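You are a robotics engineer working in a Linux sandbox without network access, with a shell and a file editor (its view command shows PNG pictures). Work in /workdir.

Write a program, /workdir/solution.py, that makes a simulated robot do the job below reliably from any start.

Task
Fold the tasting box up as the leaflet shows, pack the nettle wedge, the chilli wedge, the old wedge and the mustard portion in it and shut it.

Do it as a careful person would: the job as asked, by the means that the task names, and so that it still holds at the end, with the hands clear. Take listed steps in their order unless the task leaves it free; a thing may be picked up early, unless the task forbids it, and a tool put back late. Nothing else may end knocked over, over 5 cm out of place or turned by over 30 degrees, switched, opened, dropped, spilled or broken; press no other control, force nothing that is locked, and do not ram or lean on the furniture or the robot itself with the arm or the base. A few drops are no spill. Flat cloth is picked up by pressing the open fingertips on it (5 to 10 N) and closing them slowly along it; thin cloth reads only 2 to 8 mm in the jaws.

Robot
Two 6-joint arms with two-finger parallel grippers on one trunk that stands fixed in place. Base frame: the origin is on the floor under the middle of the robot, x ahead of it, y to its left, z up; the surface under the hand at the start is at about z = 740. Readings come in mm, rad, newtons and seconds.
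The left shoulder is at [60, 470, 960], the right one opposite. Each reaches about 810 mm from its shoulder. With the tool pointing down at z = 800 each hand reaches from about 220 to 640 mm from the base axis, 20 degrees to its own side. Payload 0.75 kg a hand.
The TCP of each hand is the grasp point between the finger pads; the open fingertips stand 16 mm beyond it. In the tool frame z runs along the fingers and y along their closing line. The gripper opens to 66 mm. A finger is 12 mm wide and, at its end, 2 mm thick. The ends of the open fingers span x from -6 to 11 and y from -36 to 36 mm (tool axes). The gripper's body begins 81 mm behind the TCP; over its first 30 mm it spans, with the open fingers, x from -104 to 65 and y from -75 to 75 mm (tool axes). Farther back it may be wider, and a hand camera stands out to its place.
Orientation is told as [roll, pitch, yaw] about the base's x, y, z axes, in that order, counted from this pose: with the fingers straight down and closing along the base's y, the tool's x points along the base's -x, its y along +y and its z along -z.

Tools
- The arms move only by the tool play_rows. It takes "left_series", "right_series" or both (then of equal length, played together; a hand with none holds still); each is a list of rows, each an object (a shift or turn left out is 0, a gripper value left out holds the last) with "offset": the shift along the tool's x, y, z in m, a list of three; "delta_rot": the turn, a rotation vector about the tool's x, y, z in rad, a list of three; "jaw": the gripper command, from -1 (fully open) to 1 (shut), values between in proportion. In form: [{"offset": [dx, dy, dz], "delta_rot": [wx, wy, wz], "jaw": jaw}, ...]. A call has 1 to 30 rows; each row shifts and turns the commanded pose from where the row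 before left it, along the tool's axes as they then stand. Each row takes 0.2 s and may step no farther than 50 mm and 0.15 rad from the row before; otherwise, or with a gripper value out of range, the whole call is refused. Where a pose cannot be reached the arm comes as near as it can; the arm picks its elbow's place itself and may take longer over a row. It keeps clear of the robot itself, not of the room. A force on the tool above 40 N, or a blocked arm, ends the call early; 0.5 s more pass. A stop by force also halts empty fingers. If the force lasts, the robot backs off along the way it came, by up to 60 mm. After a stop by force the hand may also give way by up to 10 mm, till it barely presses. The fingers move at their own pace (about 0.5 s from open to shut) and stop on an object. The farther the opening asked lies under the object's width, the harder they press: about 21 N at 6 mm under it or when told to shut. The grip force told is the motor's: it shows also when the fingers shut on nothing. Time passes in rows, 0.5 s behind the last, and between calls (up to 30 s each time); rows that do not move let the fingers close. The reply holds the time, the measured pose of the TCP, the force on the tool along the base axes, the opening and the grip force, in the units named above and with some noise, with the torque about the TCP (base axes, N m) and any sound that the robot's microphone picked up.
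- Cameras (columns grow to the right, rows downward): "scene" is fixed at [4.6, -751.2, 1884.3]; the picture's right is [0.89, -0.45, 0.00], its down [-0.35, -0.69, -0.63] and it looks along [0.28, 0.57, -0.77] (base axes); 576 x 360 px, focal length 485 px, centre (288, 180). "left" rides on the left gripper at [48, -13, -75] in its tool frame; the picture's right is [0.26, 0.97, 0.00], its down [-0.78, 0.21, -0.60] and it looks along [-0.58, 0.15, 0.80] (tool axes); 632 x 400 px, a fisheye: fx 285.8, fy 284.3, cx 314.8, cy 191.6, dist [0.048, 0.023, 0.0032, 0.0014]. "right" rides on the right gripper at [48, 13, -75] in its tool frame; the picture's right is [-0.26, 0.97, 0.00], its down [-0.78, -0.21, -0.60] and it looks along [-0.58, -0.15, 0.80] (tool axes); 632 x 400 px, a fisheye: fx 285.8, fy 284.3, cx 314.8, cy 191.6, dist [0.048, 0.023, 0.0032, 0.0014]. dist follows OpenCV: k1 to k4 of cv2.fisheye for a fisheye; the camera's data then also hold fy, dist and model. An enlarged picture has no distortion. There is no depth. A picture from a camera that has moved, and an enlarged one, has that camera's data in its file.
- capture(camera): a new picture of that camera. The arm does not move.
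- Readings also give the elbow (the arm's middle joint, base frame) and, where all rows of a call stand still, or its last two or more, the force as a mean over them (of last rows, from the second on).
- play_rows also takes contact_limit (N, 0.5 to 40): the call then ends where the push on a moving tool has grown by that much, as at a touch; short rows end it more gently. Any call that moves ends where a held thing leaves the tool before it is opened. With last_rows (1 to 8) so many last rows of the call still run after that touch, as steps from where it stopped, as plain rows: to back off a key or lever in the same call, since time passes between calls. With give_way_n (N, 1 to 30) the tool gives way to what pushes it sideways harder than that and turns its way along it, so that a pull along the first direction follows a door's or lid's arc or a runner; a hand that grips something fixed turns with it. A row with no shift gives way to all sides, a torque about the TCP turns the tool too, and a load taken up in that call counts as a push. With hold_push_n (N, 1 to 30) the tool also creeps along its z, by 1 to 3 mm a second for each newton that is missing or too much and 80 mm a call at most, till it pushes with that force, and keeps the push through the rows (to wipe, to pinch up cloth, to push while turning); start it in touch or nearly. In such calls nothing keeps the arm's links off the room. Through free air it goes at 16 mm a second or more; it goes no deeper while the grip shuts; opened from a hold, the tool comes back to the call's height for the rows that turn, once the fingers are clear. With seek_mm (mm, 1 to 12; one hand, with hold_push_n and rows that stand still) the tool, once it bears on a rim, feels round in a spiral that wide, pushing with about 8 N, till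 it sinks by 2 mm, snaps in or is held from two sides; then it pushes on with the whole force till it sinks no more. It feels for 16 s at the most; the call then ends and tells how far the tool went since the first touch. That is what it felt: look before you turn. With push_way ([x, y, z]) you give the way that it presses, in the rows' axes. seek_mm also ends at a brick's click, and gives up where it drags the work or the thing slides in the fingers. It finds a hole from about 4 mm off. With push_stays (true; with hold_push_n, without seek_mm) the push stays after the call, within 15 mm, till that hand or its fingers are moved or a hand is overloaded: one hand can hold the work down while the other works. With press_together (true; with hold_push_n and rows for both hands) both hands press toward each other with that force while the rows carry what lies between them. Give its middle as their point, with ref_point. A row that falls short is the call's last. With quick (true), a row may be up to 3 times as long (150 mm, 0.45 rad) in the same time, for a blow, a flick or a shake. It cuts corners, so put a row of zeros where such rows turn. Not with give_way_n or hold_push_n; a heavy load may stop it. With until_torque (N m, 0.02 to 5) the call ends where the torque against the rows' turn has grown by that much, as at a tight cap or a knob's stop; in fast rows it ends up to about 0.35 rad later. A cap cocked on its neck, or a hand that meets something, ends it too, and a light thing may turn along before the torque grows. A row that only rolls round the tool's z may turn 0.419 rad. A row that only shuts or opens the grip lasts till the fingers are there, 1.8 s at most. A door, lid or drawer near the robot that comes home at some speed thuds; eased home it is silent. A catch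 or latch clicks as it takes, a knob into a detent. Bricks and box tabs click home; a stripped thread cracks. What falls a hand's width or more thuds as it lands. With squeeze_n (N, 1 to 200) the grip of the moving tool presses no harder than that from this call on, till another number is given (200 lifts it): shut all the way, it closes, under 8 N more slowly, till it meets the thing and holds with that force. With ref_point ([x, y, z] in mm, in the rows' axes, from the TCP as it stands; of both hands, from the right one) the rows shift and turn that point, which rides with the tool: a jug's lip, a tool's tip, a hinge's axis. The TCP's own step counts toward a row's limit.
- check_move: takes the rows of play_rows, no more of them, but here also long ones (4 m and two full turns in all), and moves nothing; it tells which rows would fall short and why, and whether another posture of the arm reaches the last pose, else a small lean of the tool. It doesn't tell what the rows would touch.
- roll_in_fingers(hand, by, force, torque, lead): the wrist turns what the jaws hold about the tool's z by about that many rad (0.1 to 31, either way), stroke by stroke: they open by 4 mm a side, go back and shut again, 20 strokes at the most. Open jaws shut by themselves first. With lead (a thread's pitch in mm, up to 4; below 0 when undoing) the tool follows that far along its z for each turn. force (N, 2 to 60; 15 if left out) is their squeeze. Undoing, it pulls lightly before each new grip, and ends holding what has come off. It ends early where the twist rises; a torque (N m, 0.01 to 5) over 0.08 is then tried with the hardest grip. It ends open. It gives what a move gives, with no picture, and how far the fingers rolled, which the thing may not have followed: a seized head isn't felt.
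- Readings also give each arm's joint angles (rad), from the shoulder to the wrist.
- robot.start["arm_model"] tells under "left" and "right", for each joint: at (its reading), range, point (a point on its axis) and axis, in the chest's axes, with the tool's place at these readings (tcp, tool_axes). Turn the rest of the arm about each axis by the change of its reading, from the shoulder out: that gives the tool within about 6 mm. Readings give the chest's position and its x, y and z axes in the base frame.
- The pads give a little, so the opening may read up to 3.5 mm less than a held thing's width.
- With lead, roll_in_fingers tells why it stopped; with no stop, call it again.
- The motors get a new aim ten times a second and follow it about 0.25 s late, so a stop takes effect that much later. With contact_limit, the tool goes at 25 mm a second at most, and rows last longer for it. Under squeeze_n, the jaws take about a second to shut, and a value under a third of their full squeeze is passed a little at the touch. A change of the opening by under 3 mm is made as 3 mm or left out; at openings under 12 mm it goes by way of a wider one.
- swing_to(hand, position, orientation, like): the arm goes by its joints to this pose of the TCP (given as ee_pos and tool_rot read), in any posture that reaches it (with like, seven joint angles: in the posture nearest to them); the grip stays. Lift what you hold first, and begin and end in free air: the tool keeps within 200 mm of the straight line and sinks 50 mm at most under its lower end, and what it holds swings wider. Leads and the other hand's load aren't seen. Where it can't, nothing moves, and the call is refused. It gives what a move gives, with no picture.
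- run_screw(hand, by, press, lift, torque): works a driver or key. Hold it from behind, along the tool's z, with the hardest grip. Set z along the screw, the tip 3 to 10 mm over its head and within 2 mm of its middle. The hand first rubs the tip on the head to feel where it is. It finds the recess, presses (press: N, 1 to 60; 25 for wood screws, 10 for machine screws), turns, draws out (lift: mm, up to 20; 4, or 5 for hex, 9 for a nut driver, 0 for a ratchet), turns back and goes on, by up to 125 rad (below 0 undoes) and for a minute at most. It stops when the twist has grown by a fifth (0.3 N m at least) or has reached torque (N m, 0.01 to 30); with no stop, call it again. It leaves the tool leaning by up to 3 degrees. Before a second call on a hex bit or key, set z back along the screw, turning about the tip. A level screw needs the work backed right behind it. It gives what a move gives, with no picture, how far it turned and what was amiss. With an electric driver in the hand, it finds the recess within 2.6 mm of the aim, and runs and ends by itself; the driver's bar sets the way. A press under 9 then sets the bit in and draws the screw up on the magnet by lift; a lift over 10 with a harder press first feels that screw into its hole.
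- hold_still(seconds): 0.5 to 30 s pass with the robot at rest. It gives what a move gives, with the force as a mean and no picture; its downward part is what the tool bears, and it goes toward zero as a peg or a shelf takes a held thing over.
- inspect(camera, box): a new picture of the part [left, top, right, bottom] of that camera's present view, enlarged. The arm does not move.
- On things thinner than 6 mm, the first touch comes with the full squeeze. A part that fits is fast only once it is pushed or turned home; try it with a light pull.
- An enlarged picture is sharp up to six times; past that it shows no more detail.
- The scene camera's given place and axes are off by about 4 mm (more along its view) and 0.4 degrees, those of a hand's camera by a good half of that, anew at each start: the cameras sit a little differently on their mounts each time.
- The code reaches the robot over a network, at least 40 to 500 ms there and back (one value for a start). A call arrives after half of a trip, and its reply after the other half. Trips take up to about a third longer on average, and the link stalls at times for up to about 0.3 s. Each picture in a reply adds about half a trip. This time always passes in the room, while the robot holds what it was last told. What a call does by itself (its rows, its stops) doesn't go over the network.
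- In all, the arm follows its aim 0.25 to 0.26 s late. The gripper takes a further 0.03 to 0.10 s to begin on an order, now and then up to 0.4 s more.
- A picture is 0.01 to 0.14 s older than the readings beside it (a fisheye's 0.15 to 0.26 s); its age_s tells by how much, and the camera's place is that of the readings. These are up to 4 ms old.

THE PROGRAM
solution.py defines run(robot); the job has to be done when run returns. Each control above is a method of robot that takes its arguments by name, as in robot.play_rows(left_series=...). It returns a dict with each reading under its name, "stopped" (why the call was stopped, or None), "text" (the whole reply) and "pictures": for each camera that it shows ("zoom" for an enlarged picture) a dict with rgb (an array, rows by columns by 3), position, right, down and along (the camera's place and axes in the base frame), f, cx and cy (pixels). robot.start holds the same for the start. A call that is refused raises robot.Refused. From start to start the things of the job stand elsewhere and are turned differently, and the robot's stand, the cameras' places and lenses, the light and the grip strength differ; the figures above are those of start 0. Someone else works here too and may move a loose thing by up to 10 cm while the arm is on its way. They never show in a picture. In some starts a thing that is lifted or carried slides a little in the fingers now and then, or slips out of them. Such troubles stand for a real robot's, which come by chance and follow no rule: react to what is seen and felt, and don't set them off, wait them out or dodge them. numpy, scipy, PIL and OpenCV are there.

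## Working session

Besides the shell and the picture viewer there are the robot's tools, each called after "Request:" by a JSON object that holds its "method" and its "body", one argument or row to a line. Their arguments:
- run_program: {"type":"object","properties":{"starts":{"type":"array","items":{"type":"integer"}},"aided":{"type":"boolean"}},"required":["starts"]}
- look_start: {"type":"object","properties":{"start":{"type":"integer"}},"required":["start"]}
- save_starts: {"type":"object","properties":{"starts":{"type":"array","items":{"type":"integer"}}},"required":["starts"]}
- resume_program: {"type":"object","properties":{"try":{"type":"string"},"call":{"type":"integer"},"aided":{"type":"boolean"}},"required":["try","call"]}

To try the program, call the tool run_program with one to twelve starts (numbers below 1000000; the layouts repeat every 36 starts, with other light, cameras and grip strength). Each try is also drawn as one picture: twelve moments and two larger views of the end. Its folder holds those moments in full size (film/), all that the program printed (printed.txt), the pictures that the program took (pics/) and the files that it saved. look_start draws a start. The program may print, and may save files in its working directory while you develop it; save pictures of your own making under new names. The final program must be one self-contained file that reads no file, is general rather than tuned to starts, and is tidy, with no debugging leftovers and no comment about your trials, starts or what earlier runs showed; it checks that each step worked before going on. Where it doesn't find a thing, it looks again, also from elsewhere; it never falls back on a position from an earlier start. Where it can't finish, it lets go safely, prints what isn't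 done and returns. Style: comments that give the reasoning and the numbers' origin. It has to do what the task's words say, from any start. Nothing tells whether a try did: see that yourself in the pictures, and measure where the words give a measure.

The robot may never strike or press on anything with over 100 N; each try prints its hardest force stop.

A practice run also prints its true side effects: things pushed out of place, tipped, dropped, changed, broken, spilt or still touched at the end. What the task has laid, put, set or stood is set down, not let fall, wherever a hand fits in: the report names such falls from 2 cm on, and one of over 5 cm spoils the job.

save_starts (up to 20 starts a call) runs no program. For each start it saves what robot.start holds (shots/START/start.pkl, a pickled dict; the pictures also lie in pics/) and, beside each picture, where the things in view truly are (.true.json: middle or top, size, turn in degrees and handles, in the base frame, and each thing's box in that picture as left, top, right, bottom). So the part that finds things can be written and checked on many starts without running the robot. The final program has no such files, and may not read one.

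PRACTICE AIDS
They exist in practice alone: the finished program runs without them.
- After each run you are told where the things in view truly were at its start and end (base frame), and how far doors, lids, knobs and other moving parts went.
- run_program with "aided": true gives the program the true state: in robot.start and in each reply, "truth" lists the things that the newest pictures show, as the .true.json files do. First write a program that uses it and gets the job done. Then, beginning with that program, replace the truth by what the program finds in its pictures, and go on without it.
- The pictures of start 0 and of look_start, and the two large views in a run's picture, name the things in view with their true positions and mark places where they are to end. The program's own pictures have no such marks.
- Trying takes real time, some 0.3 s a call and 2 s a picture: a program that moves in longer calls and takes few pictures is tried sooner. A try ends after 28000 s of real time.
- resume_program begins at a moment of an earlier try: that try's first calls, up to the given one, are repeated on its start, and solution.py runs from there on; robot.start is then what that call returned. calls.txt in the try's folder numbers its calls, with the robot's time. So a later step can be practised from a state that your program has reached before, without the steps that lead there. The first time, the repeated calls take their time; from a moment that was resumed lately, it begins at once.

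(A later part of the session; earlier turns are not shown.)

```bash
cd /workdir; cat > dev/cmd1.py <<'EOF'
import pickle, sys, numpy as np
np.set_printoptions(precision=1, suppress=True, linewidth=200)
rec = pickle.load(open(sys.argv[1], 'rb'))
for r in rec:
    s = f"{r['n']} {r['t']:.1f} "
    for h in ('left', 'right'):
        a = r[h]; s += f" | {h[0]} cmd-pos {a['cmd'][:3,3]-a['pos']} F {np.array(a['F'])}"
    print(s, 'STOP' if 'stopped' in r['text'] else '')
EOF
python3 dev/cmd1.py runs/084_start69/rec.pkl; python3 -c "
import pickle; rec=pickle.load(open('/workdir/runs/084_start69/rec.pkl','rb'))
for r in rec:
    if r['n'] in (366,367): print(r['text'][:900]); print('--')"
```

```text
353 683.7  | l cmd-pos [ 1.5  0.1 12.6] F [ 2.2 -2.6  0.1] | r cmd-pos [ 0.7  4.7 10.8] F [-4.8 -5.2  0.6] 
354 685.3  | l cmd-pos [ 1.5  0.  12.5] F [ 2.5 -2.4 -0.3] | r cmd-pos [0.3 2.6 5.5] F [0.  0.4 1.9] 
355 686.3  | l cmd-pos [ 1.4 -0.3 12.5] F [ 2.7 -2.  -1. ] | r cmd-pos [ 1.9  6.1 10.6] F [-5.7 -6.5  1.2] 
356 687.3  | l cmd-pos [ 1.4 -0.3 12.4] F [ 2.4 -2.6 -0.2] | r cmd-pos [-1.   2.   6.2] F [ 0.7 -0.4  2. ] 
357 689.8  | l cmd-pos [ 1.4 -0.4 12.3] F [ 1.9 -1.7 -0.8] | r cmd-pos [-16.2 -21.6 -40. ] F [ 2.3  4.6 24.8] 
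358 693.6  | l cmd-pos [0.3 0.8 0.8] F [ 1.5 -1.   1. ] | r cmd-pos [-16.2 -21.6 -39.9] F [ 2.8  3.6 27.2] 
359 695.2  | l cmd-pos [ 4.5 -3.8  1.6] F [-3.4  1.7  2.5] | r cmd-pos [-16.2 -21.6 -39.9] F [ 2.4  2.3 27.7] 
360 701.9  | l cmd-pos [ 1.4 -7.3  5.6] F [-4.9  4.3  1.3] | r cmd-pos [-16.3 -21.2 -39.9] F [ 1.6  2.3 27.4] 
361 702.7  | l cmd-pos [ 2.  -6.9  5.7] F [-4.8  4.1  2.4] | r cmd-pos [-16.3 -21.2 -39.9] F [ 2.6  2.2 27.4] 
362 706.8  | l cmd-pos [-0.5 -7.5  2.9] F [-3.6  5.7  4.8] | r cmd-pos [-16.3 -21.1 -39.9] F [ 2.   2.2 27.2] 
363 707.8  | l cmd-pos [-2.3 -5.9  0.9] F [-2.5  4.5  5.1] | r cmd-pos [-16.3 -21.1 -39.9] F [ 1.3  2.9 26.5] 
364 708.8  | l cmd-pos [-1.4 -4.9  1.3] F [-3.5  5.1  6.3] | r cmd-pos [-16.3 -21.1 -39.9] F [ 2.1  2.  27.1] 
365 709.8  | l cmd-pos [-2.9 -2.2 -2.1] F [1.2 0.4 6.8] | r cmd-pos [-16.3 -21.1 -39.9] F [ 1.3  2.7 27.3] 
366 710.6  | l cmd-pos [-0.9  0.6 -0.7] F [-0.7 -1.2  4.5] | r cmd-pos [-16.3 -21.1 -39.9] F [ 1.4  2.5 27.8] 
367 711.4  | l cmd-pos [-0.1  1.4 -1.3] F [ 1.1 -1.3  5.6] | r cmd-pos [-16.3 -21.1 -39.9] F [ 2.3  2.6 27.2] 
368 712.2  | l cmd-pos [0.9 1.9 0.6] F [ 0.1 -1.4  1.5] | r cmd-pos [-16.2 -21.1 -39.9] F [ 1.5  1.8 26.7] 
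369 713.2  | l cmd-pos [ 6.2 -3.5 17. ] F [ 5.3 -6.4 -5.4] | r cmd-pos [-16.2 -21.1 -39.9] F [ 1.8  2.1 27.2] 
370 714.6  | l cmd-pos [ 2.7 -5.3  5. ] F [-0.4  1.7  1.1] | r cmd-pos [-16.2 -21.1 -39.9] F [ 1.3  2.3 27.6] 
371 715.8  | l cmd-pos [ 4.3 -5.8 19.6] F [-0.5 -0.5 -2.8] | r cmd-pos [-16.2 -21.1 -39.9] F [ 1.9  3.1 27.9] 
372 717.2  | l cmd-pos [ 3.9 -5.6 18.4] F [-0.3  0.8 -3.3] | r cmd-pos [ 7.   9.7 26.5] F [ 2.6  3.3 -4.3] 
373 718.4  | l cmd-pos [ 3.7 -5.4 18. ] F [-0.3  0.1 -3.5] | r cmd-pos [ 4.8  1.1 20.3] F [ 4.8  6.7 -2.9] 
374 725.0  | l cmd-pos [-0.4  0.6 10.1] F [ 4.5 -3.7 -0.6] | r cmd-pos [ 0.6 -3.2 17.5] F [5.4 6.  0. ] 
374 726.1  | l cmd-pos [-0.4  0.5 10.1] F [ 3.9 -3.7  0.1] | r cmd-pos [ 0.9 -2.7 17.4] F [3.5 4.5 0.6] 
375 726.9  | l cmd-pos [-1.7  1.  10. ] F [ 3.4 -2.6  1.5] | r cmd-pos [ 0.9 -2.7 17.3] F [2.7 4.  0.3] 
376 727.7  | l cmd-pos [-0.6 -1.7  8.4] F [ 2.4 -1.5  0.9] | r cmd-pos [ 0.  -2.9 18.1] F [4.2 5.  0.5] 
377 728.7  | l cmd-pos [-0.5 -1.8  8.5] F [ 2.6 -2.7  0.8] | r cmd-pos [-0.3  0.7 14.9] F [4.4 4.3 1.1] 
377 729.8  | l cmd-pos [-0.4 -1.8  8.6] F [ 3.3 -2.5  2.1] | r cmd-pos [-0.2  0.7 14.9] F [4.8 5.2 1.6] 
378 730.5  | l cmd-pos [-0.3 -1.8  8.7] F [ 2.  -1.7  0.7] | r cmd-pos [-0.1  0.8 14.9] F [3.7 4.7 1.6] 
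379 731.3  | l cmd-pos [-0.3 -1.9  8.8] F [ 3.1 -1.2  1.2] | r cmd-pos [-0.1  0.8 14.9] F [3.7 4.1 0.9] 
380 732.1  | l cmd-pos [-0.2 -1.9  8.8] F [ 2.3 -0.4  1. ] | r cmd-pos [ 0.   0.8 14.9] F [4.3 4.6 0.5] 
380 733.2  | l cmd-pos [-0.1 -2.   8.7] F [ 1.6 -2.   0.2] | r cmd-pos [ 0.   0.9 14.8] F [3.3 4.1 1.1] 
381 734.0  | l cmd-pos [ 0.  -2.   8.8] F [ 2.2 -1.7  0.9] | r cmd-pos [ 0.1  0.9 14.8] F [3.3 4.2 0.4] 
382 734.9  | l cmd-pos [ 0.  -2.   8.8] F [ 1.7 -1.2  0.1] | r cmd-pos [ 0.1  1.  14.8] F [2.5 3.8 0.7] 
383 735.7  | l cmd-pos [ 0.1 -2.   8.8] F [ 1.1 -1.4  0.9] | r cmd-pos [ 0.1  1.  14.8] F [3.2 4.  0.7] 
384 739.4  | l cmd-pos [0.8 1.2 6.1] F [ 4.8 -1.6  1.3] | r cmd-pos [-0.1 -3.6  5.4] F [4.4 0.9 0.2] 
385 741.2  | l cmd-pos [-41.5 204.2  -4.2] F [-4.9  3.5 -1.8] | r cmd-pos [ 0.2 -3.2  5.4] F [5.1 0.3 0.5] 
386 742.9  | l cmd-pos [ 1.9 -4.2  8.4] F [-3.1  2.7  0.4] | r cmd-pos [ -49.2 -325.7   -3.7] F [-3.4 -4.3 -2.1] 
386 744.0  | l cmd-pos [ 1.8 -4.1  8.3] F [-4.6  2.7 -1.2] | r cmd-pos [ 1.6  3.8 10.4] F [-4.2 -4.4 -1.7] 
387 744.8  | l cmd-pos [ 1.8 -4.   8.2] F [-4.2  2.9 -1.6] | r cmd-pos [ 1.6  3.7 10.3] F [-4.  -5.4 -2. ] 
time_s: 710.6
left_ee_pos: [403.0, 130.6, 767.1]
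left_tool_rot: [0.016, -0.04, -0.017]
left_wrist_force: [-0.7, -1.2, 4.5]
left_moment: [0.03, 0.07, 0.1]
left_gripper_width: 41.4
left_grasp_force: 1.9
left_joint angles: [0.796, 0.71, 0.0, 1.513, -0.049, 0.902, 0.808]
left_elbow: [228.0, 298.0, 1149.0]
right_ee_pos: [396.3, 18.2, 752.8]
right_tool_rot: [0.026, 0.326, -1.534]
right_wrist_force: [1.4, 2.5, 27.8]
right_moment: [0.1, 0.06, -0.24]
right_gripper_width: 49.9
right_grasp_force: 0.1
right_joint angles: [0.904, 0.941, 0.0, 1.14, 0.264, 0.808, 2.285]
right_elbow: [232.1, -252.0, 1088.9]
left joints allow a turn about the tool's z of: [3.84, -2.269]
chest position: [-0.3, 0.2, 960.1]
chest axes: [[1.0, 0.0, 0.0004], [0.0, 1.0, 0.0], [-0.0004, 0.0, 1.0]]
--
time_s: 711.4
left_ee_pos: [402.7, 130.8, 763.7]
left_tool_rot: [0.014, -0.04, -0.02]
left_wrist_force: [1.1, -1.3, 5.6]
left_moment: [0.02, 0.04, 0.1]
left_gripper_width: 41.6
left_grasp_force: 1.7
left_joint angles: [0.796, 0.716, 0.0, 1.517, -0.049, 0.892, 0.806]
left_elbow: [228.9, 296.9, 1147.1]
right_ee_pos: [396.3, 18.2, 752.8]
right_tool_rot: [0.026, 0.326, -1.534]
right_wrist_force: [2.3, 2.6, 27.2]
right_moment: [0.15, 0.1, -0.25]
right_gripper_width: 49.9
right_grasp_force: 0.0
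right_joint angles: [0.904, 0.941, 0.0, 1.14, 0.264, 0.808, 2.285]
right_elbow: [232.1, -252.0, 1088.9]
left joints allow a turn about the tool's z of: [3.84, -2.269]
chest position: [-0.3, 0.2, 960.1]
chest axes: [[1.0, 0.0, 0.0004], [0.0, 1.0, 0.0], [-0.0004, 0.0, 1.0]]
--
```

```bash
cd /workdir; wc -l dev/src/*.py; cat dev/build.sh; cat dev/exp/whole.py
```

```text
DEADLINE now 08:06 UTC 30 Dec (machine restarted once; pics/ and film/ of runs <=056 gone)
Run 056: colour thresholds fail on starts 8, 14 (need adaptive). Straddle FAILS on 13 and 10 (fragile) -> try direct lift w/ holder and N~14. ck: 056_start13 call 74 ck_drag, 056_start10 call 82 ck_drag. dev/alltruth.pkl = truth of all 36 layouts.
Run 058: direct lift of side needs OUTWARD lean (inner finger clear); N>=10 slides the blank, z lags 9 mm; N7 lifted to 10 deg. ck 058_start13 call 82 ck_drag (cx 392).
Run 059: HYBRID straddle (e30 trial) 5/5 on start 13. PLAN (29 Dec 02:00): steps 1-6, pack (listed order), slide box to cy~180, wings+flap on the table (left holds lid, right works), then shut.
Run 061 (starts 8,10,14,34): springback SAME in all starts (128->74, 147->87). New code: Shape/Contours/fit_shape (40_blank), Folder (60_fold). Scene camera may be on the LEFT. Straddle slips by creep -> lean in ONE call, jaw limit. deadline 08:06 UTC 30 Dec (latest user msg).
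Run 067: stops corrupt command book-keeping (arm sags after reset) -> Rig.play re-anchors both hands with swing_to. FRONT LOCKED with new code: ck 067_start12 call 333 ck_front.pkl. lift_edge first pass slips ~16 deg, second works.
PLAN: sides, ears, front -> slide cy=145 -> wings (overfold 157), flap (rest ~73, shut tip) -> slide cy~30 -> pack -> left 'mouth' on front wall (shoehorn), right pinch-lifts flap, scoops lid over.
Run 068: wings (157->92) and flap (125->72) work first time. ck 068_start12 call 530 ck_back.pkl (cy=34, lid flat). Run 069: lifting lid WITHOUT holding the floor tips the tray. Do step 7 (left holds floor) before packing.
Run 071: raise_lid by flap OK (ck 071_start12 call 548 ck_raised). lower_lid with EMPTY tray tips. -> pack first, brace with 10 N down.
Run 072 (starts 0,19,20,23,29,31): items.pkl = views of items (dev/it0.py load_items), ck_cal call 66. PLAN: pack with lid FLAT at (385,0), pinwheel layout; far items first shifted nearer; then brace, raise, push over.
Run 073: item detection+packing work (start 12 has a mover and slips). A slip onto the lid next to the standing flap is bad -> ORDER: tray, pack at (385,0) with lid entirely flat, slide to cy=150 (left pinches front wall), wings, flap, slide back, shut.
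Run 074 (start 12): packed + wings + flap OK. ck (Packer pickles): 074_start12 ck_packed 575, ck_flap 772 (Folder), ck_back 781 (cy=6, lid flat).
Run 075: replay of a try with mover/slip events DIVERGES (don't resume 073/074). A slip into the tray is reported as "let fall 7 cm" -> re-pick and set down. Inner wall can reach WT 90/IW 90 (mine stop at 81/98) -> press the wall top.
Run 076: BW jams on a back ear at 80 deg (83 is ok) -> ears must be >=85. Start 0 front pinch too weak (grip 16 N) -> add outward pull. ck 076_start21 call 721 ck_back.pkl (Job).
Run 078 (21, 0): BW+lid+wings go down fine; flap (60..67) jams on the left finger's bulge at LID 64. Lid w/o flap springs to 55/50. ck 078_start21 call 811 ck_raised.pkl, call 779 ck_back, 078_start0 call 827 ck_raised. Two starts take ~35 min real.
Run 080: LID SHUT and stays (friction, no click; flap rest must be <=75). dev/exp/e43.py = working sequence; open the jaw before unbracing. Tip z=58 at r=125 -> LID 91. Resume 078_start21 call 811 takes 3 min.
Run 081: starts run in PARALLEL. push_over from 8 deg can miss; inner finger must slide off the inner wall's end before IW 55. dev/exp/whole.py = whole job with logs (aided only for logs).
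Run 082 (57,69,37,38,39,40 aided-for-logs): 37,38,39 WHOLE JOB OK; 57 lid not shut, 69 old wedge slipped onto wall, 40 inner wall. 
    84 dev/src/10_base.py
   149 dev/src/20_arm.py
    75 dev/src/30_vision.py
    91 dev/src/35_box.py
   231 dev/src/40_blank.py
   126 dev/src/45_items.py
   253 dev/src/50_robot.py
   483 dev/src/60_fold.py
   254 dev/src/65_pack.py
   176 dev/src/70_job.py
    19 dev/src/80_run.py
   150 dev/src/90_dev.py
  2091 total
#!/bin/bash
cd /workdir; cat dev/src/*.py $1 > solution.py; echo 'run = quiet(run)' >> solution.py; python3 -m py_compile solution.py
_run = run
Rig.watch = False
def run(robot):
    tap = Tap(robot)
    try: _run(tap)
    finally:
        class R: robot = tap
        r = tap.capture(camera='scene'); print('END', r.get('time_s'), tap.n, tr(R))
```

```bash
cd /workdir; cat dev/src/10_base.py dev/src/20_arm.py
```

```text
"""Fold the tasting box, pack it and shut it."""
import re

import cv2
import numpy as np
from scipy.ndimage import map_coordinates
from scipy.spatial.transform import Rotation

TABLE = 740.0            # height of the table top (mm), from the task sheet
UP, NONE = np.array([0.0, 0.0, 1.0]), np.zeros(3)
rad, deg = np.radians, np.degrees


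class Trouble(Exception):
    """A step did not work, and trying again would not help."""


class Stopped(Trouble):
    """The robot ended a move early."""


# ---------------------------------------------------------------------------------------------
# Poses are 4 x 4 matrices in mm.
# ---------------------------------------------------------------------------------------------

def vec(*a):
    return np.array(a, float)


def unit(v):
    v = np.asarray(v, float)
    return v / (np.linalg.norm(v, axis=-1, keepdims=True) + 1e-12)


def turn(w):
    """Rotation matrix of a rotation vector."""
    return cv2.Rodrigues(np.array(w, float))[0]


def turn_of(R):
    return Rotation.from_matrix(R).as_rotvec()


def pose(p=(0, 0, 0), R=None):
    T = np.eye(4)
    T[:3, 3] = p
    if R is not None:
        T[:3, :3] = R
    return T


def inverse(T):
    return pose(-T[:3, :3].T @ T[:3, 3], T[:3, :3].T)


def apply(T, X):
    return np.asarray(X, float) @ T[:3, :3].T + T[:3, 3]


def about(point, w):
    """The turn by the rotation vector w about a point."""
    R = turn(w)
    return pose(point - R @ point, R)


def small(x, point=np.zeros(3)):
    """A correction of x[:3] mm and x[3:] degrees about a point."""
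    return pose(x[:3]) @ about(point, rad(x[3:]))


def flat(x, y, yaw):
    """The frame of something that lies on the table."""
    return pose((x, y, TABLE), turn(UP * yaw))


def between(A, B, s):
    return pose(A[:3, 3] + s * (B[:3, 3] - A[:3, 3]),
                A[:3, :3] @ turn(s * turn_of(A[:3, :3].T @ B[:3, :3])))


def gap(A, B):
    """Distance (mm) and angle (rad) between two poses."""
    return (np.linalg.norm(A[:3, 3] - B[:3, 3]),
            np.linalg.norm(turn_of(A[:3, :3].T @ B[:3, :3])))


# ---------------------------------------------------------------------------------------------
# The arms
# ---------------------------------------------------------------------------------------------

HANDS = ("left", "right")
OTHER = {"left": "right", "right": "left"}
TOOL_DOWN = np.diag([-1.0, 1.0, -1.0])      # the tool's axes at roll = pitch = yaw = 0
UPPER_ARM = vec(59.5, 0, 300)               # link lengths, from robot.start["arm_model"]
FOREARM, WRIST_TO_TCP = 300.0, 199.8
Q_MIN = vec(-3.054, -1.815, 0.035, -3.054, -1.833, -3.054)
Q_MAX = vec(3.054, 1.222, 3.107, 3.054, 2.199, 3.054)
TIP = vec(2.5, 0, 16)                       # middle of the shut fingertips, in the tool frame
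# Each joint sags under the weight that it bears, and stops short of its command by its friction,
# which grows with that weight. The numbers are fitted to the joints' readings in free air; with
# them in the command, the tool's error falls from 8 mm to 1 mm.
WEIGHTS = vec(2.26 / 300, 4.66 / 300, 1.0)            # of elbow, wrist (per mm) and hand
SAG = rad([0, 0.13, 0.13, 0.45, 0.33, 0])             # per unit of their moment
FRICTION, FRICTION_BY_SAG = rad([0.26, 0.16, 0.17, 0.07, 0.05, 0.31]), 0.47
STIFFNESS = 1000 * vec(90, 265, 240, 55, 100, 30)     # N mm per rad, from pressing on a table


def about_y(a):
    c, s = np.cos(a), np.sin(a)
    return np.array([[c, 0, s], [0, 1, 0], [-s, 0, c]])


def about_z(a):
    c, s = np.cos(a), np.sin(a)
    return np.array([[c, -s, 0], [s, c, 0], [0, 0, 1]])


class Arm:
    """Kinematics and state of one arm.

    `nominal` poses are those that the robot reads and is commanded in. True poses follow from
    them by `error`: six joint offsets, the pose of the arm's foot and that of its camera.
    """

    def __init__(self, name, start):
        self.name = name
        self.side = 1 if name == "left" else -1
        self.shoulder = vec(60, 470 * self.side, 960)
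        self.signs = vec(-self.side, 1, 1, -self.side, 1, -self.side)
        self.error = np.zeros(18)
        self.read(start)
        self.mount = inverse(self.nominal(self.q)) @ camera_pose(start["pictures"][name])
        self.bias = np.zeros(6)             # what the command has to make up for besides sag
        self.jaw = 66.0
        self.restart(self.nominal(self.q), self.q)

    def restart(self, command, aim):
        self.command = command              # the pose that the robot adds the next row to
        self.aim = aim                      # where the joints are meant to be
        self.push = np.zeros(3)             # the force that the fingertips are meant to push with
        self.strain = np.zeros(6)           # how far the command lies beyond the aim for that
        self.way = np.zeros(6)              # the way each joint last went, -1 to 1

    def read(self, reply):
        name = self.name
        R = Rotation.from_euler("xyz", reply[name + "_tool_rot"]).as_matrix() @ TOOL_DOWN
        joints = np.array(reply[name + "_joint angles"])[[0, 1, 3, 4, 5, 6]] * self.signs
        # The pose is read more finely than the joints, but fixes them badly near a singularity.
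        q = self.joints_for(pose(reply[name + "_ee_pos"], R), joints)
        self.q = q if q is not None and np.abs(q - joints).max() < 0.005 else joints
        self.width = reply[name + "_gripper_width"]
        self.force = np.array(reply[name + "_wrist_force"])

    def links(self, q):
        """Elbow, wrist and the tool's axes."""
        A = about_z(q[0]) @ about_y(q[1])
        B = A @ about_y(q[2])
        elbow = self.shoulder + A @ UPPER_ARM
        return elbow, elbow + B[:, 2] * FOREARM, B @ about_z(q[3]) @ about_y(q[4]) @ about_z(q[5])

    def nominal(self, q):
        _, wrist, R = self.links(q)
        return pose(wrist + R[:, 2] * WRIST_TO_TCP, R)

    def joints_for(self, T, near):
        """Elbow-up joints for a nominal pose, the wrist as near as can be to `near`."""
        w = T[:3, 3] - WRIST_TO_TCP * T[:3, 2] - self.shoulder
        upper, crook = np.linalg.norm(UPPER_ARM), np.arctan2(UPPER_ARM[0], UPPER_ARM[2])
        c = (w @ w - upper ** 2 - FOREARM ** 2) / (2 * upper * FOREARM)
        if abs(c) > 1:
            return None
        bend = np.arccos(c)
        q1 = np.arctan2(w[1], w[0])
        q2 = (np.arctan2(np.hypot(w[0], w[1]), w[2]) - crook
              - np.arctan2(FOREARM * np.sin(bend), upper + FOREARM * c))
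        q3 = bend + crook
        M = (about_z(q1) @ about_y(q2 + q3)).T @ T[:3, :3]
        both = [vec(q1, q2, q3, np.arctan2(s * M[1, 2], s * M[0, 2]),
                    s * np.arccos(np.clip(M[2, 2], -1, 1)), np.arctan2(s * M[2, 1], -s * M[2, 0]))
                for s in (1, -1)]
        return both[0] if near is None else min(both, key=lambda q: np.abs(q - near).sum())

    def tool(self, q=None, error=None):
        """The tool's true pose."""
        e = self.error if error is None else error
        return small(e[6:12], self.shoulder) @ self.nominal((self.q if q is None else q) + rad(e[:6]))

    def camera(self, q, error=None):
        e = self.error if error is None else error
        return self.tool(q, e) @ self.mount @ small(e[12:])

    def tip(self):
        return apply(self.tool(), TIP)

    def solve(self, T, near=None):
        """The joints, as they are read, that put the tool truly at T; None if there are none."""
        offsets = rad(self.error[:6])
        q = self.joints_for(inverse(small(self.error[6:12], self.shoulder)) @ T,
                            None if near is None else near + offsets)
        if q is None:
            return None
        q = q - offsets
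        # With the elbow straighter than 0.2 rad, the allowance for friction would be out of reach.
        fits = (q > Q_MIN + 0.03).all() and (q < Q_MAX - 0.03).all() and q[2] > 0.4
        return q if fits else None

    def loads(self, q, push):
        """How far the joints give under the arm's weight, and under a push of the fingertips."""
        def energies(q):
            elbow, wrist, R = self.links(q)
            tip = wrist + R @ (TIP + UP * WRIST_TO_TCP)
            return vec(WEIGHTS @ (elbow[2], wrist[2], R[2, 2]), tip @ push)

        slopes = (np.array([energies(q + d) for d in np.eye(6) * 1e-4]) - energies(q)) / 1e-4
        return slopes[:, 0] * SAG, slopes[:, 1] / STIFFNESS

    def row(self, q, jaw=None, push=None):
        """The row that takes the joints to q, and pushes there. It moves the book-keeping on."""
        self.push = np.zeros(3) if push is None else push
        sag, strain = self.loads(q, self.push)
        self.way = np.clip(self.way + (q + strain - self.aim - self.strain) / rad(0.08), -1, 1)
        self.aim, self.strain = q, strain
        friction = FRICTION + FRICTION_BY_SAG * np.abs(sag + strain)
        command = self.nominal(q + sag + strain + friction * self.way + self.bias)
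        # A row may be 50 mm and 0.15 rad long; the next one makes up for what is cut off.
        command = between(self.command, command, 1 / max(1, *np.divide(gap(self.command, command), (49, 0.147))))
        step = inverse(self.command) @ command
        self.command = command
        row = {"offset": (step[:3, 3] / 1000).tolist(), "delta_rot": turn_of(step[:3, :3]).tolist()}
        if jaw is not None and jaw != self.jaw:
            self.jaw = jaw
            row["jaw"] = float(np.clip(1 - jaw / 33, -1, 1))
        return row
```

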